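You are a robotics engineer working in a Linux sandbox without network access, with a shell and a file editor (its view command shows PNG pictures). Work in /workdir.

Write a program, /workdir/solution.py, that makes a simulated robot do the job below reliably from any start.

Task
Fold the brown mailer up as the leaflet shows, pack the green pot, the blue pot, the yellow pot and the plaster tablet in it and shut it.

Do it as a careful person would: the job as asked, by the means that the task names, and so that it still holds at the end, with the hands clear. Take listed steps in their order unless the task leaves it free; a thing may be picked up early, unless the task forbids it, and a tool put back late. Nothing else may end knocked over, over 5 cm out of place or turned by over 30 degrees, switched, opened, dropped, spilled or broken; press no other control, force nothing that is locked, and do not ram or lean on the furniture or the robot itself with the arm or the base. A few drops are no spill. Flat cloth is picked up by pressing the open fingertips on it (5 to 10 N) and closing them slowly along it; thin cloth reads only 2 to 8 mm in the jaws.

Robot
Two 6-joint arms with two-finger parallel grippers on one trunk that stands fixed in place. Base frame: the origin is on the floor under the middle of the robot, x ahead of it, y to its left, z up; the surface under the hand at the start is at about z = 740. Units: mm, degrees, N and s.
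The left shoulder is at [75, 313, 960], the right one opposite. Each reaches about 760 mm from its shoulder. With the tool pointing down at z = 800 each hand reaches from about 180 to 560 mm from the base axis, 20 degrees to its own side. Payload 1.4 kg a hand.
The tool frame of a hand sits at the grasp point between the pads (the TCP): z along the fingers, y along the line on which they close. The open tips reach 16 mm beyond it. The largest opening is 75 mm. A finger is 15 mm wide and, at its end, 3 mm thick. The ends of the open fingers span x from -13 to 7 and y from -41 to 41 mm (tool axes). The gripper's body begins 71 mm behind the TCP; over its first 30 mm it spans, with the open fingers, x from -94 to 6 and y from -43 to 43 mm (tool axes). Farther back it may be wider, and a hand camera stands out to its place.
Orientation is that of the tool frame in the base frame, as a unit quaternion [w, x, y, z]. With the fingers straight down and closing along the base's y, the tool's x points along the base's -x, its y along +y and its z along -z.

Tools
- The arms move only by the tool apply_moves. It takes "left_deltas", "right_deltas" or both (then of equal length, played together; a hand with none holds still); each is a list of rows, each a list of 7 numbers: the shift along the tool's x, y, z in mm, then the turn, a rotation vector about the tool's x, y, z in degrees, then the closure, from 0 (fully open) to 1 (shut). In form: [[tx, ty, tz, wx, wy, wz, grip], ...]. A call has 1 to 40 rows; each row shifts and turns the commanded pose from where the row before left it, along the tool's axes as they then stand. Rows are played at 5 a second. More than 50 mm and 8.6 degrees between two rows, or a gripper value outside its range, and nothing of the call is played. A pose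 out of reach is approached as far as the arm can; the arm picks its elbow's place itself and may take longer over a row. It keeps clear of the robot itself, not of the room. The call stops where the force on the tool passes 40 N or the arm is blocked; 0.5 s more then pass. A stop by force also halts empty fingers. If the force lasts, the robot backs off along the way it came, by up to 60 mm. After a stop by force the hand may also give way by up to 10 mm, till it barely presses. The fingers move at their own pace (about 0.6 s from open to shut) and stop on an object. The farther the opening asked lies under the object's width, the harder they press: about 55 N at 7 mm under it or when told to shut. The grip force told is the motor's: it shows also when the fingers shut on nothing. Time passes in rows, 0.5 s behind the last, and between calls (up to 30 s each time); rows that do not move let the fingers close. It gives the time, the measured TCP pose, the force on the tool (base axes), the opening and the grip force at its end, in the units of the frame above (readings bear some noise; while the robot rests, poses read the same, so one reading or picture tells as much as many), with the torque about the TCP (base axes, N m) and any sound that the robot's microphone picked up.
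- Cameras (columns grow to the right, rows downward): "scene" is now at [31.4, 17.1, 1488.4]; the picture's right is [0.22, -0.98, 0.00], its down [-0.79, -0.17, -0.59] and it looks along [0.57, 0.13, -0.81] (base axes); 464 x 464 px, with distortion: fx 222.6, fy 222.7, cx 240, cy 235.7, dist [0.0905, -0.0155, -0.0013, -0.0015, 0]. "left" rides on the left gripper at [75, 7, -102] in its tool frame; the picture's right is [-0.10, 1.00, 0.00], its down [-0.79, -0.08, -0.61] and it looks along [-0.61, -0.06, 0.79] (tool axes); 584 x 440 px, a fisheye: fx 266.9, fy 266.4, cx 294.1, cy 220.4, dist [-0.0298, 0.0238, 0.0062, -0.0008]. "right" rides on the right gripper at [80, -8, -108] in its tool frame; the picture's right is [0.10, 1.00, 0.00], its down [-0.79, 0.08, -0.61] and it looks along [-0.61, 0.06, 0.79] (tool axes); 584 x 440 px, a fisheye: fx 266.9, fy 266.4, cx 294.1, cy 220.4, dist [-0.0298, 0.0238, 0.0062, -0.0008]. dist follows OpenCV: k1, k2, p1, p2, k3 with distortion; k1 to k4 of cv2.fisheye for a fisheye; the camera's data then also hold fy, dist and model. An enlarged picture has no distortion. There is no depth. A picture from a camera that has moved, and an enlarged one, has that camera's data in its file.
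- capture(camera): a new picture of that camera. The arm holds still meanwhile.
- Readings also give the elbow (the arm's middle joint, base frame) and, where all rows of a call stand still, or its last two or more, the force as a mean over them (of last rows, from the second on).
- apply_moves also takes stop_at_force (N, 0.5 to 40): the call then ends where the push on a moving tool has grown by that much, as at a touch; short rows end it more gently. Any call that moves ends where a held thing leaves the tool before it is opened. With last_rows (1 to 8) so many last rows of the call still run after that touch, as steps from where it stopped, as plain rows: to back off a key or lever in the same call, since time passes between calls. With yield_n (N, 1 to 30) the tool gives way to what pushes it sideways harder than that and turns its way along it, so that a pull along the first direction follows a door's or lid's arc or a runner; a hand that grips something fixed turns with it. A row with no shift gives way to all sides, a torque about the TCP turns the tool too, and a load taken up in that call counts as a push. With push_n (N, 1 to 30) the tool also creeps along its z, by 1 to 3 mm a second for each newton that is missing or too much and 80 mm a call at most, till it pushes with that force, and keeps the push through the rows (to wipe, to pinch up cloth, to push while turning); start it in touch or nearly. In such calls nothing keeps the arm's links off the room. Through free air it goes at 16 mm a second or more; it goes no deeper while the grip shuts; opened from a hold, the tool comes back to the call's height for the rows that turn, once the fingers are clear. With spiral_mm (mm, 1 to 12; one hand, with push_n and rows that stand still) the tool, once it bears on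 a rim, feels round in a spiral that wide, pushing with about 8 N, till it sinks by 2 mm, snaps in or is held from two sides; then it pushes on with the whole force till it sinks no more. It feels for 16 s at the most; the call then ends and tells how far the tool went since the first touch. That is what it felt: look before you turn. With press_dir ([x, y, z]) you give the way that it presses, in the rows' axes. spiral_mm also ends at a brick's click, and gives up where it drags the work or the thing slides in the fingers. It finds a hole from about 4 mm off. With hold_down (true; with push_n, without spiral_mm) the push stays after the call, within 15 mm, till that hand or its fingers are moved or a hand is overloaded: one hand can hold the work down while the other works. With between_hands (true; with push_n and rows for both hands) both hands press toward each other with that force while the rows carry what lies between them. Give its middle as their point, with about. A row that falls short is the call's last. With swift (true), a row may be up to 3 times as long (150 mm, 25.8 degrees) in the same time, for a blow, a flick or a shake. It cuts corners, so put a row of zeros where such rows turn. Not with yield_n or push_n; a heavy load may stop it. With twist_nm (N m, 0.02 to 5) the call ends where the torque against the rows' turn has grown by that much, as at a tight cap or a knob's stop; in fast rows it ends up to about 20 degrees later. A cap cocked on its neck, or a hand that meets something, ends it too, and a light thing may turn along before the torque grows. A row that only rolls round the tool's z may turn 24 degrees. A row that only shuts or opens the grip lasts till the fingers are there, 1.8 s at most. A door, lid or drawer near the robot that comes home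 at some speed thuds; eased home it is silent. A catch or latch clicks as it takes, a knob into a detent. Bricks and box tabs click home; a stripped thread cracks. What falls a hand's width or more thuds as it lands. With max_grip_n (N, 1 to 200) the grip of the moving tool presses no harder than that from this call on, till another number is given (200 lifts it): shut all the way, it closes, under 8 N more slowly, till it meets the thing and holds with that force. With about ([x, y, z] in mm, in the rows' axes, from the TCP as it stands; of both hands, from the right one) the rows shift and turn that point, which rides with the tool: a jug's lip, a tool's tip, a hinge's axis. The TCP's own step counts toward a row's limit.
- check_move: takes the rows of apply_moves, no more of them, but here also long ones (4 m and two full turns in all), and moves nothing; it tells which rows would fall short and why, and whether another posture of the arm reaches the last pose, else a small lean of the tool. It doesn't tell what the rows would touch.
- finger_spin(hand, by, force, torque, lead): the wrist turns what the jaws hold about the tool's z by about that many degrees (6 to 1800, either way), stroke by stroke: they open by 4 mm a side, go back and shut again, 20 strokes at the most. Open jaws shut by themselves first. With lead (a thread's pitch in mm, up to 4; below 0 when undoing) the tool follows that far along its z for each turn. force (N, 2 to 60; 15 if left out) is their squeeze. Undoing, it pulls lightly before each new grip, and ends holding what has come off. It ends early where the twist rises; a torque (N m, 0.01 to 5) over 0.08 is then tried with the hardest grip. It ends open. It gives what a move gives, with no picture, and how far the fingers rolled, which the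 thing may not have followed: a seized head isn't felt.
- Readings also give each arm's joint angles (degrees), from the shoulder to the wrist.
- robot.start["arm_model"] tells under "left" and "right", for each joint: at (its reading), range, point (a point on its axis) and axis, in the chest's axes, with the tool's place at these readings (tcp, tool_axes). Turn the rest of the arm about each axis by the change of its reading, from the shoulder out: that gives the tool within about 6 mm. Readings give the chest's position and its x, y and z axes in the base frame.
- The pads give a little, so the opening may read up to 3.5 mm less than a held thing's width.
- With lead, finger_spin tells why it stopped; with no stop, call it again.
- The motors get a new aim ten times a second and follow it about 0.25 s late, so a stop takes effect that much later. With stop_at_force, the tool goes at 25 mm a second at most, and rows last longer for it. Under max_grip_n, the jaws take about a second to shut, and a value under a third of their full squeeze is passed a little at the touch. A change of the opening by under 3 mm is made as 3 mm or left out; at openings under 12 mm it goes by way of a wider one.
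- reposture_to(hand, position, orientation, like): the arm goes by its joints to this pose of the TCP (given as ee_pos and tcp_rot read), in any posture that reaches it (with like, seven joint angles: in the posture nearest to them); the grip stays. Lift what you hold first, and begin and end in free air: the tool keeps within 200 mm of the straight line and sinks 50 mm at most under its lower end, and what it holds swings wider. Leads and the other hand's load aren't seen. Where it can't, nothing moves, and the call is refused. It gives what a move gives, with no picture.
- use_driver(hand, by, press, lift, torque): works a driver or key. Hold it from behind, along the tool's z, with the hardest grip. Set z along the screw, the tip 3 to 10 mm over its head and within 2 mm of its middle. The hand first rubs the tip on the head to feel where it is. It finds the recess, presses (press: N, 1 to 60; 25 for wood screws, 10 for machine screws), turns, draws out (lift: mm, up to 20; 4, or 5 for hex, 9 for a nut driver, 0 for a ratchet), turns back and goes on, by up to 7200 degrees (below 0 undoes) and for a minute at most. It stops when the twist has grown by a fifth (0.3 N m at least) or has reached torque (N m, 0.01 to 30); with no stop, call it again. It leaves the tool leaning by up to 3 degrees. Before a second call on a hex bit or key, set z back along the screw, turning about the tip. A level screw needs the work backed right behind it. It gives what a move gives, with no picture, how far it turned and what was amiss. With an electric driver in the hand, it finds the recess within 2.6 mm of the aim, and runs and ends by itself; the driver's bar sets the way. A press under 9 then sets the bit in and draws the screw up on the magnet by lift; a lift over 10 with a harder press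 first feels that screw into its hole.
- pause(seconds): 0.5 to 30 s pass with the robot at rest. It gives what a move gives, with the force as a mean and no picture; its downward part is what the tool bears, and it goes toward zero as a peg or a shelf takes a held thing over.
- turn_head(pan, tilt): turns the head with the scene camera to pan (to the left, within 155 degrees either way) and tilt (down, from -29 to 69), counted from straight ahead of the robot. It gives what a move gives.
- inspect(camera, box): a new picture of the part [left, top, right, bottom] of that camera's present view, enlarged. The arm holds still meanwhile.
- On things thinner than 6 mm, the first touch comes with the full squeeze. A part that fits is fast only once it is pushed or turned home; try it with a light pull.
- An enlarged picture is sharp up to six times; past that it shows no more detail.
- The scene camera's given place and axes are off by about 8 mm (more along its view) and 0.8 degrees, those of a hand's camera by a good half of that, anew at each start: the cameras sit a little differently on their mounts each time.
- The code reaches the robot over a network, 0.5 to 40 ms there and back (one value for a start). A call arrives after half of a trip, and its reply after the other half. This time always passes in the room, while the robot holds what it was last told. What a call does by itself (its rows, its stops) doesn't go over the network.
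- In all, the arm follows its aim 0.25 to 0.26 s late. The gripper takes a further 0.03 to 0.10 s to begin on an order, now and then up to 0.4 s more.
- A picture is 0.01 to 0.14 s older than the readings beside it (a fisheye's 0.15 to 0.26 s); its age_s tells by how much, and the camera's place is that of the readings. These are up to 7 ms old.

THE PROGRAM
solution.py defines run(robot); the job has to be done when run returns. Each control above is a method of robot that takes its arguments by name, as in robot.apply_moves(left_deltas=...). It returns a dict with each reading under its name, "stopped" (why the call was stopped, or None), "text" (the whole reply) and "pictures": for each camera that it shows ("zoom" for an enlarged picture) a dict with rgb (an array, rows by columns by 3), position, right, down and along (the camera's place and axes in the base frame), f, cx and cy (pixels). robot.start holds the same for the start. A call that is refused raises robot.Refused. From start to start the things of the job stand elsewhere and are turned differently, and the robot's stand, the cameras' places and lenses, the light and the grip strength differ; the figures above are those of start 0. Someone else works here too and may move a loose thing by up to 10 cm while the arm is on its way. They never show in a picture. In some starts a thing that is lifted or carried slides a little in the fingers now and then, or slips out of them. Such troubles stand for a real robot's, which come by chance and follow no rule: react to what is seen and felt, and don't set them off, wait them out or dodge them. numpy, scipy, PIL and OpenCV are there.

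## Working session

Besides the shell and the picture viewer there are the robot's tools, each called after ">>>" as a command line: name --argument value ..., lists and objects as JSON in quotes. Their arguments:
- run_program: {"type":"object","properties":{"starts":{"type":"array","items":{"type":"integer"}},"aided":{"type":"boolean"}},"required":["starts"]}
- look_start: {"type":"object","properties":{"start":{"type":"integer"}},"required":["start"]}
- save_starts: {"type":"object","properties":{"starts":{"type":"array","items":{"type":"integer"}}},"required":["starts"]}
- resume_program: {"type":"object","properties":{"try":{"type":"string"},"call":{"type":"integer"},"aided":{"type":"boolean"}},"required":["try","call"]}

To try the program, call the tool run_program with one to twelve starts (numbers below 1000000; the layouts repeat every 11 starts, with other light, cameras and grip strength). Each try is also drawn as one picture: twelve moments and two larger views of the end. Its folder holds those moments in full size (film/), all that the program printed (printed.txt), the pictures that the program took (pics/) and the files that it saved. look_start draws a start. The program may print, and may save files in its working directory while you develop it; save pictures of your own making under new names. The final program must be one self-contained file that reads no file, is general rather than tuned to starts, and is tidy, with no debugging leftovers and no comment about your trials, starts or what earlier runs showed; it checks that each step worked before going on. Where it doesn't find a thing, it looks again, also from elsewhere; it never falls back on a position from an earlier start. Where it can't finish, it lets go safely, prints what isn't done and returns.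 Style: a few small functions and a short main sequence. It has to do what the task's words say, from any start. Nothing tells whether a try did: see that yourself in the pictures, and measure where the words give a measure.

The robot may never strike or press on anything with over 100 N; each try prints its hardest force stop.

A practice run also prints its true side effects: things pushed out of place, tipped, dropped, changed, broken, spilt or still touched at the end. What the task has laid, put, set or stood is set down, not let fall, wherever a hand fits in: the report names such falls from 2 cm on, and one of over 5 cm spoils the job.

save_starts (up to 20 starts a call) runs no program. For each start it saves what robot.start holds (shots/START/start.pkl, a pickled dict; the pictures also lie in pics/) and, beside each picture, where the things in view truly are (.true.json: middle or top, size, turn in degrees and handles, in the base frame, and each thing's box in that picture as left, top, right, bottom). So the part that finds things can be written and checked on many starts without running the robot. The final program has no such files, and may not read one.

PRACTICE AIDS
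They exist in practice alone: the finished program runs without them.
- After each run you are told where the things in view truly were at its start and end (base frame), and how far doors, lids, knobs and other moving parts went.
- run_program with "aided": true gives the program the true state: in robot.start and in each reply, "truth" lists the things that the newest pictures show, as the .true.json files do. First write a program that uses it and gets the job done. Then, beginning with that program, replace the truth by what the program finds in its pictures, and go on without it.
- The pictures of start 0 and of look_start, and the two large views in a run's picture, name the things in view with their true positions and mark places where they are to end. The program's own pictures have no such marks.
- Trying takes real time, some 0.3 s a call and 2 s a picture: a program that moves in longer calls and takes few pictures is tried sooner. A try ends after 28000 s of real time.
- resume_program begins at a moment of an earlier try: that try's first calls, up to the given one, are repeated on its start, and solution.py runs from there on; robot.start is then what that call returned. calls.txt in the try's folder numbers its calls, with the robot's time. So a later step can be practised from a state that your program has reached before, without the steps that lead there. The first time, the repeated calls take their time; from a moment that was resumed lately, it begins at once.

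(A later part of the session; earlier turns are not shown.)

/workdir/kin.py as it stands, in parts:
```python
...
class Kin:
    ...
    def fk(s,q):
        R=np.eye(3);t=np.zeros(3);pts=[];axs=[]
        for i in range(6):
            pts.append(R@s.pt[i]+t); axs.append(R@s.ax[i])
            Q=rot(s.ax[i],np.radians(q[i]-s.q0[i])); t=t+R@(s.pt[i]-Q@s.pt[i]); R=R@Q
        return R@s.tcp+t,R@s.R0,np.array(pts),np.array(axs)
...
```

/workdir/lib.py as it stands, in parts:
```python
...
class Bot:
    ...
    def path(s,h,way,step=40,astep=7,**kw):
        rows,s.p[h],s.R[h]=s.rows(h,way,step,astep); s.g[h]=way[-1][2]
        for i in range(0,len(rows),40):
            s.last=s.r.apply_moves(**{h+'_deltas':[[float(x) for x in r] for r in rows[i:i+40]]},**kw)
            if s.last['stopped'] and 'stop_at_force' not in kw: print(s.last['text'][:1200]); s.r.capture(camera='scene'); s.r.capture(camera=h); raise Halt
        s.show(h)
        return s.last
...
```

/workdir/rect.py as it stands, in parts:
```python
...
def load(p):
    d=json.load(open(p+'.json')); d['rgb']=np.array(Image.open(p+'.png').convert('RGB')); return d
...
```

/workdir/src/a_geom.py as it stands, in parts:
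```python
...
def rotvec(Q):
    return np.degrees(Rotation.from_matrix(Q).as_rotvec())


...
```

```bash
cd /workdir; cat s2.py; cat dry.py
```

```text
from dev import *
from model import at
from steps import tilt,look,mir,names,held,sidetool,thing
import dev
def need(c):
    if not(c or dev.DRY): raise Halt
def other(h): return L if h==R else R
def say(b,h,m=''): print(m,b.sb(h,*names(h)).replace('-99','.'),b.last[h+'_grip_width'])
from steps import pitch
def note(b,h):
    "remember where the holder has the front wall"
    t=b.tip(h); b.hold=(h,t[0],t[2]-1.5,t[1]-wallpt(0,0,85,t[2]-1.5)[1]); b.Mh=b.M; print('hold',np.array(b.hold[1:]))
def hold(b,beta,theta,N=10):
    h,U,r,dv=b.hold; T=b.M.R.T@b.Mh.R
    return (b.M.inv(b.Mh(*(wallpt(U,beta,theta,r)+[0,dv,0]))),T@walltool(h,theta,getattr(b,'lean',30)),1,np.array([0,0,-N]))
def ears(b,h):
    s=SG[h]; n='R' if s>0 else 'L'; b.side[h]=0
    for w in('front','back'):
        sv=-1 if w=='front' else 1; ear=n+w+' ear'; Q=mir(h,rv([0,0,10*(sv<0)])@tool(sph(33,180),spin(180))); c=50 if sv<0 else 53
        def tip(a,r=32,off=3,F=0,z=20):
            d,t=np.array(spin(a)),np.array(spin(a+90)); m=np.array([s,-sv,1])
            return np.array([s*99.7,sv*c,z])+m*(r*d-off*t),Q,1,m*F*t
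        p0=tip(-45,40)[0]; far=p0+[s*45,0,10]
        b.G(h,far+[0,0,50],Q,1); look(b,h); b.W(h,[(far+[0,0,25],),(far,),(p0,)],step=20); print('start',b.tip(h)-p0)
        b.W(h,[tip(-20,36)]+[tip(a,F=1.5) for a in range(0,91,15)],step=10); b.see(h); say(b,h,'half')
        b.W(h,[tip(a,r,F=1.5) for a,r in((110,31),(130,29),(150,27))]+[tip(165,26,0,2)],step=10); b.see(h)
        b.last=b.r.pause(seconds=3); b.show(h); say(b,h,ear)
        b.W(h,[tip(a,30,8) for a in(115,90,60)]+[(tip(50,30,10)[0]+[s*35,0,25],)],step=20); b.see(h); say(b,h,'rest'); need(b.A.get(ear,0)>80)
def letgo(b,h,theta=65):
    "the holder opens and lifts off the front wall"
    s=SG[h]; b.W(h,[hold(b,0,theta,0)]); p,Q=b.tip(h),b.want[h][1]; up=-Q[:,2]
    b.W(h,[(p,Q,1),(p,Q,.6),(p,Q,.6),(p+60*up,Q,.6),(p+90*up+[s*90,0,30],Q,.6)],step=20)
def pinch(b,h,U=55,t=55,lean=15):
    s=SG[h]; b.side[h]=0; b.lean=lean; Q=walltool(h,t,lean); p=lambda r:wallpt(s*U,0,t,r)
    b.G(h,p(100)+[0,0,40],Q,.45); look(b,h); b.W(h,[(p(90),),(p(60),),(p(20),)],step=15); b.W(h,[(p(20),None,g) for g in(.65,.8,.9,1,1)]); say(b,h,'pinched')
    b.W(h,[(wallpt(s*U,0,t,20),walltool(h,t,lean),1,(0,0,-8)) for t in(60,72,85)]); look(b,'scene'); note(b,h)
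def under(b,h):
    "the holder pitches the box so that the other hand gets under the side flap, and lifts it"
    o=other(h); RT,pt=sidetool(b,h); b.side[h]=np.sign(RT(45)[2,1])
    b.G(h,*pt(270,60,45,0)[:3]); b.W(o,[hold(b,t,88,0) for t in(10,20,30)]); look(b,h); say(b,h,'pitched')
    b.W(h,[pt(228,12,45,0),pt(196,10,45,0),pt(190,28,45,0)],step=10); say(b,h,'under')
    b.W(o,[hold(b,15,82,0),hold(b,5,75,0),hold(b,0,75,10)]); look(b,h); say(b,h,'laid')
    b.W(h,[pt(u,z,45,0) for u,z in((178,48),(160,68),(135,82),(110,86),(95,84))],step=10); b.last=b.r.pause(seconds=2); b.show(h); say(b,h,'up')
    b.W(h,[pt(u,z,45,0) for u,z in((125,82),(160,66),(195,45),(240,50))],step=15); b.see(h); say(b,h,'rest')
def rails(b,h,N=12,lam=40,u=76):
    s=SG[h]; o=other(h); b.side[h]=0; Q=mir(h,rv([0,0,4])@tool(sph(lam,180),spin(180)))
    pt=lambda z,w,F=0:((s*u,2,z),Q,1-w/75,(0,.3*F,-F))
    b.W(o,[hold(b,0,80)]); b.G(h,*pt(100,44)[:3]); look(b,h); b.W(h,[pt(85,44),pt(70,44),pt(58,44)],step=15)
    b.W(h,[pt(50,44),pt(46,44,4)],step=5)
    b.W2({h:[pt(43,36,6),pt(40,28,8),pt(37,20,N),pt(36,14,N)],o:[hold(b,0,t,5) for t in(85,90,94,94)]},step=6); say(b,h,'closed')
    b.W(h,[((s*u,1,36),Q,1-14/75,(0,0,-N))]); letgo(b,o,92); b.see(h); say(b,h,'alone')
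def relax(b,h):
    p,Q,g,_=b.want[h]; b.W(h,[(p,Q,g,(0,0,-6)),(p,Q,1-19/75,(0,0,-6)),(p,Q,1-19/75,(0,0,-6))])
def roll(b,h,V=-12,vl=25,grip=25):
    RT,pt=sidetool(b,h,V,vl); F=lambda m:say(b,h,(m,b.last[h+'_finger_force']))
    b.W(h,[pt(185,42,45,0),pt(170,58,45,15),pt(160,68,45,35),pt(150,74,45,58),pt(130,82,45,58),pt(110,84,45,58),pt(92,80,45,62)],step=10)
    b.W(h,[pt(*p) for p in((78,75,45,66),(66,68,45,66),(62,52,32,62),(65,38,20,54))],step=8); look(b,h); F('over')
    b.W(h,[pt(71,25,10,44),pt(77,16,5,34,(0,0,-2)),pt(82,15,5,24,(0,0,-2))],step=8); F('low')
    b.W(h,[pt(94,15,3,0)]*2+[pt(95,15,3,0)]*6,step=8,max_grip_n=grip); F('shut')
    for a in(-6,-15,-20):
        b.W(h,[pt(95,15,a,0,(0,0,-10))]*2,step=8); F(a)
        if 'heard' in b.last: break
    b.W(h,[pt(95,15,0,0)]*2); b.side_hold=b.want[h][:2]
def rise(b,h):
    "open and go straight up"
    p,Q,g,_=b.want[h]; t=b.tip(h); w=min(b.last[h+'_grip_width']+16,75); b.side[h]=0; t=b.tip(h)
    b.W(h,[(t,Q,1-w/75),(t,Q,1-w/75),(t+[0,0,40],),(t+[0,0,80],)],step=20,max_grip_n=200)
def under2(b,h,V=-12,vl=25):
    o=other(h); RT,pt=sidetool(b,h,V,vl); b.side[h]=np.sign(RT(45)[2,1])
    b.G(h,*pt(260,60,45,0)[:3]); b.W(o,[tilt(b,o,5),tilt(b,o,11)]); look(b,h); say(b,h,'tilted')
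    b.W(h,[pt(228,14,45,0),pt(194,12,45,0),pt(190,30,45,0)],step=10); say(b,h,'under')
    b.W(o,[tilt(b,o,4),tilt(b,o,0,10)]); look(b,h); say(b,h,'laid')
def seat(b,h,V=-5,vl=25):
    RT,pt=sidetool(b,h,V,vl); b.side[h]=0
    b.W(h,[pt(99,80,0,0),pt(99,80,0,0),pt(99,65,0,0)],step=15); look(b,h); b.W(h,[pt(98,60,0,0),pt(98,56,0,0)],step=4)
    b.W(h,[pt(98,55,0,0,(0,0,-N)) for N in(6,12,18)],step=8); say(b,h,'pressed')
    b.W(h,[pt(98,55,0,0),pt(98,80,0,0)],step=15)
def peek(b,*P):
    "truth of the parts round a point"
    if dev.DRY: return
    u=np.clip(project(b.r.capture(camera='scene')['pictures']['scene'],b.M(*P)),21,440); b.see('scene',[float(x) for x in(u[0]-20,u[1]-20,u[0]+20,u[1]+20)])
def pack(b,h,name,P,u,yaw=None,lean=15):
    M=b.M; b.setM(BASE); b.side[h]=0; A=radial(h,P,lean)
    if yaw is not None:
        d=np.array(P[:2])-[60,-300*SG[h]]; az=np.degrees(np.arctan2(d[1],d[0])); A=rv([0,0,(yaw+90-az+90)%180-90])@A
    off=A[:,2]*[1,1,0]*12+A[:,0]*[1,1,0]*3
    p=np.array([*P,0.])+off
    b.G(h,p+[0,0,200],A,0.05); b.W(h,[(p+[0,0,30],)],step=40); b.W(h,[(p+[0,0,7],)],step=10)
    b.W(h,[(p+[0,0,7],None,1)],max_grip_n=20); w=b.last[h+'_grip_width']; b.W(h,[(p+[0,0,200],)],step=40)
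    b.setM(M); Q=walltool(h,90,lean); q=np.array([u,0,0.])+Q@(A.T@off)
    b.G(h,q+[0,-40,200],Q); b.W(h,[(q+[0,-15,100],)],step=40); look(b,h); b.W(h,[(q+[0,0,70],),(q+[0,0,22],)],step=20); b.W(h,[(q+[0,0,10],)],step=5)
    b.W(h,[(q+[0,0,10],None,1-(w+10)/75)]*2,max_grip_n=200); b.W(h,[(q+[0,0,60],),(q+[0,-15,100],),(q+[0,-40,200],)],step=40); b.see(h)
    print('packed',name,w,[(np.round(b.M.inv(np.array(t['centre']))),t['tilt']) for t in b.last['truth'] if t['name']==name],b.box())
def home(b,h):
    M=b.M; b.setM(BASE); P=(330,-330*SG[h],200); b.G(h,P,radial(h,P,0)); b.setM(M)
def lidsay(b,m=''):
    if dev.DRY: return
    peek(b,0,40,130); b.see('scene',[150,170,370,350]); print(m,{k:round(b.A.get(k,-99)) for k in('Rlid wing','Llid wing','lid','tuck flap','back','front')},b.box())
def grab(b,h,U=55,lean=25):
    "pinch the front wall of the made-up tray"
    s=SG[h]; b.side[h]=0; b.lean=lean; Q=walltool(h,86,lean); p=lambda r:wallpt(s*U,0,86,r)
    b.G(h,p(100)+[s*30,-30,60],Q,.7); look(b,h); b.W(h,[(p(90),),(p(60),),(p(24),)],step=20); b.W(h,[(p(24),None,1),(p(24),None,1,(0,0,-8))]); note(b,h)
def wing(b,h,top=155,z=96,dwell=3):
    s=SG[h]; b.side[h]=0
    def tip(a,r=30,off=3,F=0):
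        d,t=np.array(spin(-a)),np.array(spin(-a-90)); m=np.array([s,1,1]); c=np.array([91.7,np.interp(a,(-15,10,50,100,150),(55,30,32,48,60)),z])
        Q=mir(h,rv([float(np.interp(a,(30,150),(0,32))),0,0])@tool(sph(48,180),spin(0)))
        return m*(c+r*d-off*t),Q,1,m*F*t
    p0,Q=tip(-35,33)[:2]
    b.G(h,p0+[s*70,0,60],Q,1); look(b,h); b.W(h,[(p0+[s*45,0,5],),(p0,)],step=20)
    b.W(h,[tip(-15,30)]+[tip(a,F=3) for a in(0,15,30)],step=10); lidsay(b,b.tip(h))
    b.W(h,[tip(a,F=3) for a in(45,60,75,90)],step=10); lidsay(b,b.tip(h))
    b.W(h,[tip(a,F=3) for a in(110,130,top-10)]+[tip(top,28,1,3)],step=10)
    b.last=b.r.pause(seconds=dwell); b.show(h); lidsay(b,b.tip(h))
    b.W(h,[tip(a,30,8) for a in(115,90,70)]+[(tip(70,30,10)[0]+[s*50,0,30],)],step=20); lidsay(b,'rest')
def carry(b,x,y,yaw,theta=86):
    "the holder slides the box to a new place"
    h=b.hold[0]; b.setM(b.Mh); M0=b.Mh; y0=logr(M0.R)[2]; way=[]; n=int(max(np.hypot(x-M0.o[0],y-M0.o[1])/15,abs(yaw-y0)/6))+1
    for t in np.linspace(0,1,n+1):
        b.Mh=Frame(M0.o[0]+(x-M0.o[0])*t,M0.o[1]+(y-M0.o[1])*t,y0+(yaw-y0)*t); way.append(hold(b,0,theta,2))
    b.W(h,way+[hold(b,0,theta,8)],step=15); b.setM(b.Mh)
def wing2(b,h,top=158,lean=25,dwell=3):
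    s=SG[h]; b.side[h]=0; m=np.array([s,1,1])
    Q=lambda a:mir(h,rv([0,0,-a])@tool(sph(lean,180),spin(180)))
    pt=lambda a,up=0,g=1:(m*(np.array([91.7,51,110])+20*np.array(spin(-a)))-up*Q(a)[:,2],Q(a),g)
    b.G(h,*pt(0,90,.55)); look(b,h); b.W(h,[pt(0,45,.55),pt(0,0,.55)],step=20); b.W(h,[pt(0,0),pt(0,0)]); print(b.last[h+'_grip_width'])
    b.W(h,[pt(a) for a in np.linspace(0,top,12)],astep=8); b.last=b.r.pause(seconds=dwell); b.show(h); lidsay(b,b.tip(h))
    b.W(h,[pt(a) for a in np.linspace(top,92,6)]+[pt(92,0,.75),pt(92,0,.75),pt(92,50,.75),pt(92,100,.75)],step=25,astep=8); lidsay(b,'rest')
def flap(b,h,top=90,lean=35,U=45,dwell=3,back=12):
    s=SG[h]; b.side[h]=0
    def pt(a,up=0,g=1,N=0):
        Q=walltool(h,90-a,lean); return np.array([s*U,51+back*a/top,147])+8*e(90-a)-up*Q[:,2],Q,g,(0,0,-N)
    b.G(h,*pt(0,110,.55)[:3]); look(b,h); b.W(h,[pt(0,55,.55),pt(0,0,.55)],step=20); b.W(h,[pt(0,0),pt(0,0)]); print(b.last[h+'_grip_width'])
    b.W(h,[pt(a,N=3) for a in np.linspace(0,top,8)],astep=8); b.last=b.r.pause(seconds=dwell); b.show(h); lidsay(b,b.tip(h))
    b.W(h,[pt(a) for a in np.linspace(top,55,4)]+[pt(55,0,.75),pt(55,0,.75),pt(55,50,.75),pt(55,90,.75)],step=25,astep=8); lidsay(b,'rest')
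def toptool(h,t,lean): return walltool(h,t,lean)
def top(b,h,U=35,lean=30,z=164):
    "pinch the upright lid by its flap"
    s=SG[h]; b.side[h]=0; Q=walltool(h,90,lean); p=np.array([s*U,50,z]); up=-Q[:,2]
    b.G(h,p+85*up,Q,.45); look(b,'scene'); b.W(h,[(p+50*up,),(p,)],step=20); b.W(h,[(p,None,g) for g in(.65,.8,.9,1,1)]+[(p,None,1,(0,0,-6))]); print('top',b.last[h+'_grip_width']); b.top=p,Q,up
def untop(b,h):
    p,Q=b.tip(h),b.want[h][1]; up=-Q[:,2]; b.W(h,[(p,Q,1),(p,Q,.6),(p,Q,.6),(p+60*up,),(p+100*up+[SG[h]*80,0,0],)],step=25)
def wing3(b,h,z=100,w=45,dwell=3,spinz=8):
    s=SG[h]; Q=mir(h,rv([0,0,spinz])@tool(sph(33,180),spin(180))); b.side[h]=-np.sign(Q[1,1])
    pt=lambda u,v,w=w,F=(0,0,0),dz=0:((s*u,v,z+dz),Q,1-w/75,np.array(F)*[s,1,1])
    b.G(h,*pt(190,75,dz=70)[:3]); look(b,'scene'); b.W(h,[pt(150,75,dz=20),pt(112,75)],step=20)
    b.W(h,[pt(110,50,F=(0,-2,0)),pt(109,30,F=(-1.5,-2.5,0))],step=10); lidsay(b,b.tip(h))
    b.W(h,[pt(99,26,F=(-3,0,0)),pt(85,26,F=(-3,1,0)),pt(73,30,F=(-2,2,0))],step=10); lidsay(b,b.tip(h))
    b.W(h,[pt(72,32,26),pt(71,38,17),pt(71,43,10),pt(71,43,10)],step=10); b.last=b.r.pause(seconds=dwell); b.show(h); b.see(h); lidsay(b,(b.tip(h),b.last[h+'_grip_width'],b.last[h+'_finger_force']))
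    b.W(h,[pt(72,36,24),pt(76,26,40),pt(100,22,45),pt(140,22,dz=20),pt(190,10,dz=60)],step=20); lidsay(b,'rest')
def flap2(b,h,top=74,lean=30,U=35,r=16,dwell=3,back=14):
    s=SG[h]
    def pt(a,up=0,g=1,N=0):
        Q=walltool(h,90-a,lean); return np.array([s*U,50+back*a/top,147])+r*e(90-a)-up*Q[:,2],Q,g,(0,0,-N)
    b.W(h,[pt(a,N=5) for a in np.linspace(0,top,8)],astep=8); b.last=b.r.pause(seconds=dwell); b.show(h); lidsay(b,b.tip(h))
    b.W(h,[pt(a) for a in np.linspace(top,42,4)]+[pt(42,0,.7),pt(42,0,.7),pt(42,50,.7),pt(42,80,.7)],step=25,astep=8); lidsay(b,'rest')
def shut(b,h,lean=28,U=0):
    s=SG[h]; QQ=lambda f:walltool(h,90-f,lean); front=-np.sign(QQ(0)[1,1]); b.side[h]=front
    d=lambda a:e(90-a)
    def pt(al,th,f,r=28,up=0,extra=2,N=0):
        C=np.array([U,50,52.7])+94*d(al); p=C+r*d(al+th)-2.5*d(al+th+90); j=e(180-f)*0+np.array([0,np.cos(np.radians(f)),np.sin(np.radians(f))]); n=-d(al+90)
        w=((C+1.5*n-p)@n)/(j@n)+extra; return p+[0,0,up],QQ(f),1-w/75,(0,0,-N)
    p,Q,g,_=pt(0,42,0,extra=14); b.G(h,p+[s*25,0,50],Q,g); look(b,"scene"); b.W(h,[pt(0,42,0,up=25,extra=14),pt(0,42,0,extra=14)],step=15)
    for seg in([(0,58,0),(0,75,0)],[(3,95,0),(10,112,0)],[(20,120,0),(35,120,5)],[(50,120,12),(60,120,18)],[(70,120,22)]):
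        b.W(h,[pt(*x,N=2) for x in seg],step=10); b.see(h); lidsay(b,(b.tip(h),b.last[h+'_grip_width']))
    b.side[h]=-front; bk=lambda al,f,w,N=0,up=0:(np.array([U,50,52.7+up])+60*d(al)-2*d(al+90),QQ(f),1-w/75,(0,0,-N))
    b.W(h,[bk(71,12,40,2),bk(73,0,55,2),bk(78,0,70,2)],step=10); lidsay(b,b.tip(h))
    b.W(h,[bk(85,0,70,3),bk(92,0,70,5),bk(93,0,70,8)],step=6); b.last=b.r.pause(seconds=5); b.show(h); lidsay(b,b.tip(h))
    b.W(h,[bk(90,0,70),bk(90,0,70,up=30),bk(90,0,70,up=100)],step=15); lidsay(b,'end')
def wing3(b,h,z=100,w=45,dwell=3,spinz=8):
    s=SG[h]; Q=mir(h,rv([0,0,spinz])@tool(sph(33,180),spin(180))); b.side[h]=-np.sign(Q[1,1])
    pt=lambda u,v,w=w,F=(0,0,0),dz=0:((s*u,v,z+dz),Q,1-w/75,np.array(F)*[s,1,1])
    b.G(h,*pt(190,75,dz=70)[:3]); look(b,'scene'); b.W(h,[pt(150,72,dz=20),pt(118,70)],step=20)
    b.W(h,[pt(118,42,F=(0,-2.5,0)),pt(116,29,F=(-1,-2.5,0)),pt(108,21,F=(-2.5,-1.5,0))],step=10); lidsay(b,b.tip(h))
    b.W(h,[pt(96,19,F=(-3,0,0)),pt(82,22,F=(-3,1,0)),pt(73,28,F=(-2,2,0))],step=10); lidsay(b,b.tip(h))
    b.W(h,[pt(72,30,26),pt(71,35,17),pt(71,40,10),pt(71,40,10)],step=10); b.last=b.r.pause(seconds=dwell); b.show(h); b.see(h); lidsay(b,(b.tip(h),b.last[h+'_grip_width'],b.last[h+'_finger_force']))
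    b.W(h,[pt(72,32,24),pt(76,22,40),pt(100,16,45),pt(140,16,dz=20),pt(190,10,dz=60)],step=20); lidsay(b,'rest')
def wing4(b,h,lean=48,z=100,r=20,dwell=3):
    s=SG[h]; b.side[h]=0; m=np.array([s,1,1]); c=np.array([91.7,47,z])
    Q=lambda a:mir(h,rv([0,0,-a])@tool(sph(lean,180),spin(0)))
    pt=lambda a,up=0,g=1:(m*(c+r*np.array(spin(-a)))-up*Q(a)[:,2],Q(a),g)
    b.G(h,*pt(0,90,.5)); look(b,'scene'); b.W(h,[pt(0,45,.5),pt(0,0,.5)],step=20); b.W(h,[pt(0,0,g) for g in(.7,.85,1,1)]); print('wing',b.last[h+'_grip_width'])
    b.W(h,[pt(a) for a in np.linspace(0,100,8)],astep=8); lidsay(b,b.tip(h))
    b.side[h]=np.sign(s*Q(100)[0,1])
    push=lambda a,A,w,F=3,r=24:(m*(c+r*np.array(spin(-a))-4*np.array(spin(-a-90))),Q(A),1-w/75,m*F*np.array(spin(-a-90)))
    b.W(h,[push(105,100,12,1),push(110,98,26,2),push(120,95,40),push(140,90,40),push(160,88,40),push(180,88,40,4)],step=10); b.last=b.r.pause(seconds=dwell); b.show(h); b.see(h); lidsay(b,b.tip(h))
    b.W(h,[push(150,88,40,0),push(120,88,50,0,30),push(100,88,60,0,60),(push(100,88,60,0,90)[0]+[s*40,0,60],)],step=20); lidsay(b,'rest')

def shut(b,h,lean=28,U=0,r=28):
    s=SG[h]; QQ=lambda f:walltool(h,90-f,lean); front=-np.sign(QQ(0)[1,1]); b.side[h]=front
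    d=lambda a:e(90-a); H=np.array([U,48.5,52.7])
    def pt(al,th,f,up=0,extra=2,Ml=100,mix=0):
        C=H+94*d(al); p=C+r*d(al+th)-2.5*d(al+th+90); j=np.array([0,np.cos(np.radians(f)),np.sin(np.radians(f))]); n=-d(al+90)
        w=((C+1.5*n-p)@n)/(j@n)+extra; Fn=160*np.clip((th-42)/43,0,1)/r; t=np.radians(th)
        F=Fn*d(al+th+90)+(Ml-Fn*(r+94*np.cos(t)))/(94*np.sin(t))*d(al+th)
        return p+[0,0,up],QQ(f),1-w/75,(1-mix)*F+mix*np.array([0,0,-3])
    p,Q,g,_=pt(0,42,0,extra=14); b.G(h,p+[s*25,0,50],Q,g); look(b,"scene"); b.W(h,[pt(0,42,0,up=25,extra=14,Ml=0),pt(0,42,0,extra=14,Ml=0)],step=15)
    for seg in([pt(0,58,0,extra=10),pt(0,75,0,extra=6)],[pt(2,92,0),pt(5,108,0),pt(10,120,0)],[pt(22,120,0,Ml=165),pt(35,120,5,Ml=165,mix=.5)],[pt(50,120,12,mix=1),pt(60,120,18,mix=1)],[pt(70,120,22,mix=1)]):
        b.W(h,seg,step=10); b.see(h); lidsay(b,(b.tip(h),seg[-1][0],b.last[h+'_grip_width']))
    b.side[h]=-front; bk=lambda al,f,w,N=0,up=0:(H+[0,0,up]+60*d(al)-2*d(al+90),QQ(f),1-w/75,(0,0,-N))
    b.W(h,[bk(71,12,40,2),bk(73,0,55,2),bk(78,0,70,3)],step=10); lidsay(b,b.tip(h))
    b.W(h,[bk(85,0,70,4),bk(92,0,70,6),bk(93,0,70,9)],step=6); b.last=b.r.pause(seconds=5); b.show(h); lidsay(b,b.tip(h))
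    b.W(h,[bk(90,0,70),bk(90,0,70,up=30),bk(90,0,70,up=100)],step=15); lidsay(b,'end')
def wing3(b,h,z=100,w=45,dwell=3,spinz=8):
    s=SG[h]; Q=mir(h,rv([0,0,spinz])@tool(sph(33,180),spin(180))); b.side[h]=-np.sign(Q[1,1])
    pt=lambda u,v,w=w,F=(0,0,0),dz=0:((s*u,v,z+dz),Q,1-w/75,np.array(F)*[s,1,1])
    b.G(h,*pt(190,75,dz=70)[:3]); look(b,'scene'); b.W(h,[pt(150,72,dz=20),pt(118,70)],step=20)
    b.W(h,[pt(118,42,F=(0,-2.5,0)),pt(116,29,F=(-1,-2.5,0)),pt(108,21,F=(-2.5,-1.5,0)),pt(96,19,F=(-3,0,0)),pt(82,22,F=(-3,1,0)),pt(73,28,F=(-2,2,0))],step=10)
    b.W(h,[pt(72,30,26),pt(71,35,17),pt(71,40,10),pt(71,41,7),pt(71,41,7,(0,0,-4))],step=10); b.last=b.r.pause(seconds=dwell); b.show(h); lidsay(b,(b.tip(h),b.last[h+'_grip_width'],b.last[h+'_finger_force']))
def unwing(b,h,z=100):
    s=SG[h]; Q=b.want[h][1]; pt=lambda u,v,w=45,dz=0:((s*u,v,z+dz),Q,1-w/75)
    b.W(h,[pt(72,36,18),pt(74,30,30),pt(80,22,40),pt(105,18),pt(140,18,dz=20),pt(210,10,dz=50)],step=20); lidsay(b,'rest')
def vtool(b,h,U=35,lean=28):
    QQ=lambda f:walltool(h,90-f,lean); d=lambda a:e(90-a); H=np.array([SG[h]*U,48.5,52.7])
    def pt(al,th,f,r=30,extra=2,Fn=0,Fz=0):
        C=H+94*d(al); p=C+r*d(al+th)-2.5*d(al+th+90); j=np.array([0,np.cos(np.radians(f)),np.sin(np.radians(f))]); n=-d(al+90)
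        w=((C+1.5*n-p)@n)/(j@n)+extra
        return p,QQ(f),1-w/75,Fn*d(al+th+90)+[0,0,-Fz]
    return pt,(lambda al,f,w,N=0,up=0:(H+[0,0,up]+68*d(al)-2*d(al+90),QQ(f),1-w/75,(0,0,-N))),-np.sign(QQ(0)[1,1])
def vgrip(b,h):
    s=SG[h]; pt,bk,front=vtool(b,h); b.side[h]=front
    p,Q,g,_=pt(0,10,0,33,36); b.G(h,p+[s*25,0,40],Q,g); look(b,"scene"); b.W(h,[pt(0,10,0,33,36),pt(0,30,0,33,24)],step=15)
    for seg in([pt(0,50,0,33,16,1.5),pt(0,70,0,32,10,4.5),pt(0,90,0,31,8,5.3)],[pt(0,106,0,30,6,5.3),pt(0,120,0,30,3,5.3)]):
        b.W(h,seg,step=10); b.see(h); lidsay(b,(b.tip(h),seg[-1][0],b.last[h+'_grip_width']))
def shut(b,h):
    pt,bk,front=vtool(b,h)
    for seg in([pt(10,120,0,Fn=4.5),pt(22,120,0,Fn=3,Fz=1),pt(35,120,5,Fn=1.5,Fz=2)],[pt(50,120,12,Fz=3),pt(60,120,18,Fz=3)],[pt(70,120,22,Fz=3)]):
        b.W(h,seg,step=10); b.see(h); lidsay(b,(b.tip(h),seg[-1][0],b.last[h+'_grip_width']))
    b.side[h]=-front
    b.W(h,[bk(71,12,40,2),bk(73,0,55,2),bk(78,0,70,3)],step=10); lidsay(b,b.tip(h))
    b.W(h,[bk(85,0,70,4),bk(92,0,70,6),bk(93,0,70,9)],step=6); b.last=b.r.pause(seconds=5); b.show(h); lidsay(b,b.tip(h))
    b.W(h,[bk(90,0,70),bk(90,0,70,up=30),bk(90,0,70,up=100)],step=15); lidsay(b,'end')
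def shut(b,h):
    pt,bk,front=vtool(b,h)
    for seg in([pt(10,120,8,Fz=4),pt(22,120,17,Fz=4),pt(35,120,26,Fz=4)],[pt(48,120,35,Fz=4),pt(58,120,42,Fz=4)],[pt(68,120,47,Fz=4)]):
        b.W(h,seg,step=10); b.see(h); lidsay(b,(b.tip(h),seg[-1][0],b.last[h+'_grip_width']))
    b.side[h]=-front
    b.W(h,[bk(70,35,33,4),bk(73,20,38,4),bk(78,5,50,4)],step=10); lidsay(b,b.tip(h))
    b.W(h,[bk(85,0,65,5),bk(92,0,70,7),bk(93,0,70,10)],step=6); b.last=b.r.pause(seconds=5); b.show(h); lidsay(b,b.tip(h))
    b.W(h,[bk(90,0,70),bk(90,0,70,up=30),bk(90,0,70,up=100)],step=15); lidsay(b,'end'); b.r.pause(seconds=10); lidsay(b,'end')
"""Kinematic dry run of solution.py: joint margins, table clearance and hand-hand clearance."""
import sys,json,pickle,runpy,numpy as np
from scipy.spatial.distance import cdist
from scipy.spatial.transform import Rotation as Ro
from kin import Kin
def finger_pts(w):
    P=[]
    for z,x0,t in [(16,-4,2),(8,-9,4),(0,-15,6),(-10,-24,9),(-20,-36,13),(-30,-50,18),(-40,-70,23),(-48,-92,25),(-58,-94,25),(-70,-94,25)]:
        for x in np.linspace(x0,6,int((6-x0)/12)+2):
            for s in(-1,1):
                for y in(w/2,w/2+t): P.append([x,s*y,z])
    return np.array(P)
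def box(x,y,z,st=14):
    g=[np.linspace(a,b,int((b-a)/st)+2) for a,b in(x,y,z)]; P=np.stack(np.meshgrid(*g),-1).reshape(-1,3)
    return P[np.any([(P[:,i]==g[i][0])|(P[:,i]==g[i][-1]) for i in range(3)],0)]
BODY=np.vstack([box((-94,6),(-43,43),(-90,-62)),box((-82,-8),(-36,36),(-150,-90)),box((58,104),(-24,24),(-135,-95)),box((0,60),(-8,8),(-140,-125))])
def hand(p,R,w): return np.vstack([finger_pts(w),BODY])@R.T+p
def envelope(p,R,w,pts):
    F=finger_pts(w); H=hand(p,R,w); A=[np.linspace(pts[i],pts[i+1],n) for i,n in((1,8),(2,14),(3,6),(4,4))]
    return np.vstack([H]+A),np.r_[np.full(len(F),7.),np.where(BODY[:,0]>7,7.,14.),np.full(28,54.),np.full(4,25.)]
PART=['fin']*len(finger_pts(0))+['cam' if x>7 else 'body' for x in BODY[:,0]]+['upper']*8+['fore']*14+['w1']*6+['w2']*4
class Refused(Exception): pass
class Fake:
    Refused=Refused; phys=True
    def __init__(s,n,start=None):
        st=pickle.load(open(f'/workdir/shots/{n}/start.pkl','rb')); s.k={h:Kin(st,h) for h in('left','right')}
        s.pics=dict(st['pictures'],zoom=st['pictures']['scene']); s.start=start or st; s.start.setdefault('truth',json.load(open(f'/workdir/shots/{n}/pics/000_scene.true.json'))['things']+[dict(name='brown mailer '+x,now=0) for x in ('front wall','back wall','lid')])
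        s.q={h:np.array(s.start[h+'_joint angles'])[[0,1,3,4,5,6]] for h in s.k}
        s.p={h:s.k[h].fk(s.q[h])[0] for h in s.k}; s.R={h:s.k[h].fk(s.q[h])[1] for h in s.k}; s.w={h:75. for h in s.k}; s.n=0; s.t=0
    def reply(s,**k):
        r=dict(s.start); r['clock']=round(s.t,1)
        for h in s.k:
            q=Ro.from_matrix(s.R[h]).as_quat(); r[h+'_ee_pos']=s.p[h].tolist(); r[h+'_tcp_rot']=[q[3],*q[:3]]; r[h+'_joint angles']=np.insert(s.q[h],2,0).round(1).tolist(); r[h+'_grip_width']=s.w[h]
        r['pictures']=s.pics; return r
    def cloud(s,h):
        P,r=envelope(s.p[h],s.R[h],s.w[h],s.k[h].fk(s.q[h])[2]); return P,r
    def apply_moves(s,left_deltas=None,right_deltas=None,**k):
        s.n+=1; D={h:d for h,d in(('left',left_deltas),('right',right_deltas)) if d}; n=len(list(D.values())[0]); assert n<=40; s.t+=.2*n+.5
        bad={}
        for i in range(n):
            for h,d in D.items():
                r=np.array(d[i]); assert np.linalg.norm(r[:3])<=50 and np.linalg.norm(r[3:6])<=8.6,r
                s.p[h]=s.p[h]+s.R[h]@r[:3]; s.R[h]=s.R[h]@Ro.from_rotvec(np.radians(r[3:6])).as_matrix(); s.w[h]=75*(1-r[6])
                s.q[h],e,m=s.k[h].ik(s.p[h],s.R[h],s.q[h])
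                if e>1 or m<3: bad[h+' joints']=(s.q[h].round().tolist(),round(e))
                P=s.cloud(h)[0]; tipz=(s.p[h][2]+(s.R[h]@np.array([[0,0],[s.w[h]/2,-s.w[h]/2],[16,16]]))[2]).min()
                H=hand(s.p[h],s.R[h],s.w[h]); body=H[((H-s.p[h])@s.R[h][:,2])<-25][:,2].min()+max(0,740-tipz)
                if body<748 and s.phys: bad[h+' body z']=round(body-740)
            (A,a),(B,b)=s.cloud('left'),s.cloud('right'); D2=cdist(A,B)-a[:,None]-b; soft=np.isin(PART,['fin','cam'])*(0 if s.phys else 99); D2=D2+soft[:,None]+soft; d=D2.min(); ia,ib=divmod(D2.argmin(),len(B))
            if d<0: bad['gap']=min(bad.get('gap',(99,)),(round(d),PART[ia],PART[ib],i))
            for h in D:
                P,r=s.cloud(h); e=(np.linalg.norm(np.maximum(0,np.maximum([-60,-380,880]-P,P-[130,380,925])),axis=1)-np.minimum(r,45))[np.array(PART)!='upper'].min()
                if e<0: bad[h+' plate']=round(e)
        if bad: print('!! call',s.n,bad)
        return s.reply()
    def __getattr__(s,name):
        def f(**k): s.n+=1; return s.reply()
        return f
if __name__=='__main__':
    import io,contextlib,dev
    dev.DRY=True
    for phys in(False,True):
        f=Fake(int(sys.argv[1])) if sys.argv[1].isdigit() else Fake(0,pickle.load(open(f'/workdir/last_{sys.argv[1]}.pkl','rb')))
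        f.phys=phys; out=io.StringIO()
        if phys: dev.KP[:]=1e9
        try:
            with contextlib.redirect_stdout(out): runpy.run_path(sys.argv[2] if len(sys.argv)>2 else 'solution.py')['run'](f)
        finally:
            print('\n'.join(l for l in out.getvalue().split('\n') if l.startswith('!!'))); print('phys' if phys else 'cmd','calls',f.n,'time',round(f.t))
```

```bash
cd /workdir; cat > t5.py <<'E'
import sys; sys.path.insert(0,'src')
from c_see import *
import pickle
from kin import Kin
from scipy.optimize import least_squares
np.set_printoptions(precision=2,suppress=True,linewidth=200)
res=pickle.load(open('camfit.pkl','rb'))
ST={s:pickle.load(open(f'runs/068_start{s}/calib.pkl','rb'))[0] for s in(0,1,8)}
print(ST[0]['arm_model']['left'])
def build(s,h):
    k=Kin(ST[s],h); D=[]; qprev=None
    for (s_,h_,i,q1,q,T,mount,cam,H,ng,n,P,o,e,w0,mp) in res:
        if s_!=s or h_!=h: continue
        p,Rr,pts,axs=k.fk(q1)
        Ttrue=cam@mount.inv()
        d=np.r_[Ttrue.p-T.p,rotvec(Ttrue.Q@T.Q.T)]
        Jq=np.vstack([np.radians(np.cross(axs,T.p-pts)).T,axs.T])
        c=(T@mount).p
        Jm=np.zeros((6,6)); Jm[:3,:3]=T.Q; Jm[3:,3:]=T.Q; Jm[:3,3:]=np.radians(np.cross(T.Q.T,T.p-c)).T
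        com=T([-20,0,-90]); tau=np.array([axs[j]@np.cross(com-pts[j],[0,0,-10])/1000 for j in range(6)])
        D.append(dict(d=d,Jq=Jq,Jm=Jm,H=H,q=q1,qc=q,tau=tau,ng=ng,n=n,T=T))
    return D
def solve(D,feat,sig,show=False):
    A=[feat(x) for x in D]; N=sum(a.T@x['H']@a for a,x in zip(A,D))+np.diag(np.array(sig,float)**-2); b=sum(a.T@x['H']@x['d'] for a,x in zip(A,D))
    th=np.linalg.solve(N,b); E=np.array([x['d']-a@th for a,x in zip(A,D)])
    if show:
        for e,x in zip(E,D): print('  ',e,'sd',np.sqrt(np.diag(np.linalg.inv(x['H']))),'dq',np.linalg.solve(x['Jq'],e),'lag',x['q']-x['qc'],'tau',x['tau'])
    return th,np.sqrt((E**2).mean(0)),np.mean([e@x['H']@e for e,x in zip(E,D)])
if __name__=='__main__':
  for s in(0,1,8):
    for h in(L,R):
        D=build(s,h); print(s,h,len(D))
        print(' mount',*solve(D,lambda x:x['Jm'],[20]*3+[5]*3))
        print(' q+mount',*solve(D,lambda x:np.c_[x['Jq'],x['Jm']],[3]*6+[4]*3+[.6]*3))
        print(' q+sag+mount',*solve(D,lambda x:np.c_[x['Jq'],x['Jm'],x['Jq']*x['tau']],[3]*6+[4]*3+[.6]*3+[3]*6))
        print(' q+sgn+mount',*solve(D,lambda x:np.c_[x['Jq'],x['Jm'],x['Jq']*np.tanh(x['tau']/.05)],[3]*6+[4]*3+[.6]*3+[3]*6))
        print(' q+lag+mount',*solve(D,lambda x:np.c_[x['Jq'],x['Jm'],x['Jq']*np.sign(x['q']-x['qc'])],[3]*6+[4]*3+[.6]*3+[3]*6))
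E
python3 t5.py
```

```text
{'at': [-42.02, 23.56, 0.0, 82.16, 73.58, 90.66, -41.82], 'range': [[-148.0, 173.0], [-88.0, 118.0], [0.0, 0.0], [2.0, 175.0], [-88.0, 88.0], [2.0, 178.0], [-118.0, 118.0]], 'point': [[60.0, 300.0, -40.9], [74.9, 313.4, 0.0], [74.9, 313.4, 0.0], [153.3, 384.0, 242.0], [340.6, 552.7, 233.3], [370.6, 579.8, 159.8], [341.3, 554.0, 124.0]], 'axis': [[0.0, 0.0, -1.0], [-0.6693, 0.743, 0.0], [0.0, 0.0, 0.0], [-0.6693, 0.743, 0.0], [-0.6693, 0.743, 0.0], [0.7429, 0.6693, 0.0122], [-0.0014, -0.0167, 0.9999]], 'slides': [False, False, False, False, False, False, False], 'tcp': [297.5, 556.0, -7.0], 'tool_axes': [[-1.0, -0.0035, -0.0014], [-0.0035, 0.9999, 0.0167], [0.0014, 0.0167, -0.9999]]}
0 left 16
 mount [  8.97   2.08 -17.31  -0.69   0.75   0.14] [1.08 3.16 2.32 0.29 0.67 0.33] 151.15060417960694
 q+mount [ -0.18  -0.34   0.65  -0.1    0.25  -0.75  10.26   3.26 -15.92  -0.57   0.21  -0.09] [0.82 1.19 1.71 0.21 0.29 0.18] 19.290055103566445
 q+sag+mount [ -0.1    0.25   1.27  -0.39   0.22  -0.68  10.25   3.56 -18.35  -0.7   -0.04  -0.11   0.    -0.06  -0.21  -0.25  -0.79   1.18] [0.8  1.1  1.48 0.19 0.24 0.17] 16.567005223992346
 q+sgn+mount [ -0.05  -0.18   0.44  -0.32   0.34  -0.67  10.25   3.93 -16.62  -0.5    0.14  -0.12   0.    -0.18   0.44  -0.04  -0.01   0.13] [0.72 1.35 1.6  0.24 0.23 0.18] 18.54796404216251
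 q+lag+mount [ -0.1   -0.08   0.36   0.06   0.26  -0.73  11.11   3.03 -15.98  -0.58   0.06  -0.07   0.15   0.03   0.01  -0.01   0.04   0.15] [0.25 0.83 1.42 0.18 0.2  0.12] 7.921191108214734
0 right 16
 mount [ 2.39 -3.74  5.08  0.4   0.6  -2.83] [2.02 4.45 2.27 0.51 1.41 0.28] 727.2388948315097
 q+mount [-1.    0.01  0.06  1.11 -1.46 -3.45  1.49  2.64  4.21  0.26  0.18 -0.28] [1.24 2.34 0.97 0.42 0.37 0.17] 38.61234672498979
 q+sag+mount [-0.98  0.88 -0.96  1.38 -1.41 -3.41  1.89  2.89  4.69  0.29  0.17 -0.29  0.   -0.16  0.24  0.01  0.15 -0.43] [1.14 1.95 1.11 0.31 0.36 0.14] 35.881490407923295
 q+sgn+mount [-0.95 -0.06  0.05  1.05 -1.41 -3.44  1.7   2.42  4.79  0.17  0.3  -0.27  0.   -0.06  0.05  0.12  0.2  -0.1 ] [1.16 2.14 1.03 0.4  0.33 0.15] 33.481934325486634
 q+lag+mount [-1.08  0.46 -0.51  1.34 -1.45 -3.47  2.98  2.88  3.44  0.24  0.03 -0.29  0.14  0.1   0.09  0.07  0.06  0.06] [0.95 1.65 0.95 0.33 0.3  0.18] 18.233791184489235
1 left 16
 mount [ -7.96   7.62 -13.45  -1.63   1.98   3.  ] [2.2  2.09 2.64 0.82 1.01 0.6 ] 280.07467397479786
 q+mount [ 1.51 -1.61  1.69 -1.93  2.82 -2.2  -1.9  -0.7  -0.01  0.67  0.52  0.12] [1.29 1.54 0.89 0.26 0.3  0.2 ] 22.422161464312403
 q+sag+mount [ 1.29 -2.54  1.63 -2.07  1.93 -2.25 -2.69 -0.72 -2.5   0.55  1.    0.12  0.    0.3  -0.06  0.38 -0.81 -1.65] [1.24 1.15 0.37 0.21 0.3  0.18] 15.351374013659395
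 q+sgn+mount [ 1.56 -0.81  0.84 -1.92  1.39 -2.   -1.6  -0.68  0.34  0.68  0.51  0.11  0.   -0.81  0.84  0.06 -1.45 -0.16] [1.24 1.57 0.92 0.28 0.29 0.2 ] 21.864577376221355
 q+lag+mount [ 1.62 -0.83  1.09 -1.82  3.   -2.05 -0.08 -0.65 -2.11  0.62  0.32  0.11  0.16 -0.03 -0.   -0.02 -0.03 -0.01] [0.79 0.93 0.65 0.21 0.2  0.14] 8.463176652636601
1 right 16
 mount [ -5.12 -13.55  -2.78  -0.87   0.79  -3.09] [2.51 3.19 3.32 0.53 1.33 0.36] 287.1669605332577
 q+mount [ 0.2  -0.23  0.1   0.2   1.47 -2.95 -4.01 -2.34  4.28 -0.82 -0.2   0.01] [2.07 2.09 0.92 0.35 0.41 0.29] 42.66985304927863
 q+sag+mount [ 0.17 -0.04 -0.29  0.55  1.41 -2.99 -3.52 -2.12  5.4  -0.77 -0.19 -0.01  0.   -0.03 -0.01  0.37  0.24  1.67] [1.97 2.16 0.93 0.4  0.36 0.28] 41.16942541440788
 q+sgn+mount [ 0.18 -0.05 -0.04  0.33  1.4  -3.03 -3.74 -2.19  4.2  -0.75 -0.27 -0.01  0.   -0.05 -0.04  0.03 -0.05  0.24] [2.02 2.14 0.94 0.37 0.38 0.29] 41.15496673738676
 q+lag+mount [ 0.27  0.28 -0.38  0.26  1.47 -2.91 -2.78 -1.74  2.69 -0.73 -0.29 -0.02  0.17  0.04  0.04  0.07  0.01  0.08] [1.72 1.81 0.99 0.37 0.36 0.23] 19.360708671033574
8 left 16
 mount [ -1.71   4.77 -10.95   0.69   2.34   3.2 ] [3.8  4.49 3.04 0.82 1.05 0.63] 232.99004082300723
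 q+mount [-0.8  -1.3   1.19  0.04  0.17 -3.57 -5.49 -1.2  -4.49  0.74  1.37  0.19] [2.97 2.16 2.29 0.49 0.9  0.52] 105.45815235180635
 q+sag+mount [-0.56  1.92  0.27  1.09 -0.2  -2.8  -0.18 -1.81 -6.51  0.49  0.31  0.2   0.   -0.3  -0.45  0.65 -2.33 -2.39] [1.63 2.38 2.23 0.51 0.38 0.28] 49.93374650673085
 q+sgn+mount [-0.45 -0.33  0.1   0.77 -3.33 -2.71 -2.38 -0.78 -3.93  0.66  1.24  0.14  0.   -0.33  0.1   0.25 -3.59 -0.69] [2.18 2.21 2.15 0.52 0.65 0.3 ] 71.09897363752845
 q+lag+mount [-0.56  0.18 -0.33  1.06  0.26 -3.19 -1.73 -1.89 -6.2   0.27  0.81  0.21 -0.2   0.14  0.01  0.11 -0.49 -0.01] [2.3  2.3  1.56 0.6  0.6  0.37] 53.668862210014865
8 right 16
 mount [ 16.08   6.33 -10.85  -1.54  -1.87   2.19] [1.26 1.36 3.58 0.75 0.54 0.34] 166.35029694762773
 q+mount [  0.63   0.56   0.78  -2.6   -0.01   2.62  16.26  -2.9  -15.99  -1.67  -0.57   0.2 ] [2.   1.19 0.89 0.26 0.34 0.21] 18.466068047012975
 q+sag+mount [ -0.25  -3.31   3.21  -2.96  -1.11   2.03  11.13   2.29 -12.5   -0.48   0.17  -0.06   0.     0.54  -0.31   0.59   1.97   3.38] [1.01 0.7  0.75 0.13 0.26 0.19] 11.119567594160795
 q+sgn+mount [  0.61   0.29   0.56  -3.    -0.02   2.63  15.86  -2.66 -17.55  -1.61  -0.58   0.19   0.     0.29   0.56  -0.02  -0.05   0.08] [1.89 1.06 0.86 0.24 0.33 0.2 ] 17.844171716197497
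 q+lag+mount [  0.61   0.62   0.2   -1.88  -0.13   2.62  17.17  -3.25 -13.03  -1.64  -0.85   0.21   0.09   0.03   0.03   0.01   0.08  -0.04] [2.31 1.24 1.03 0.26 0.37 0.21] 11.945886193630963
```

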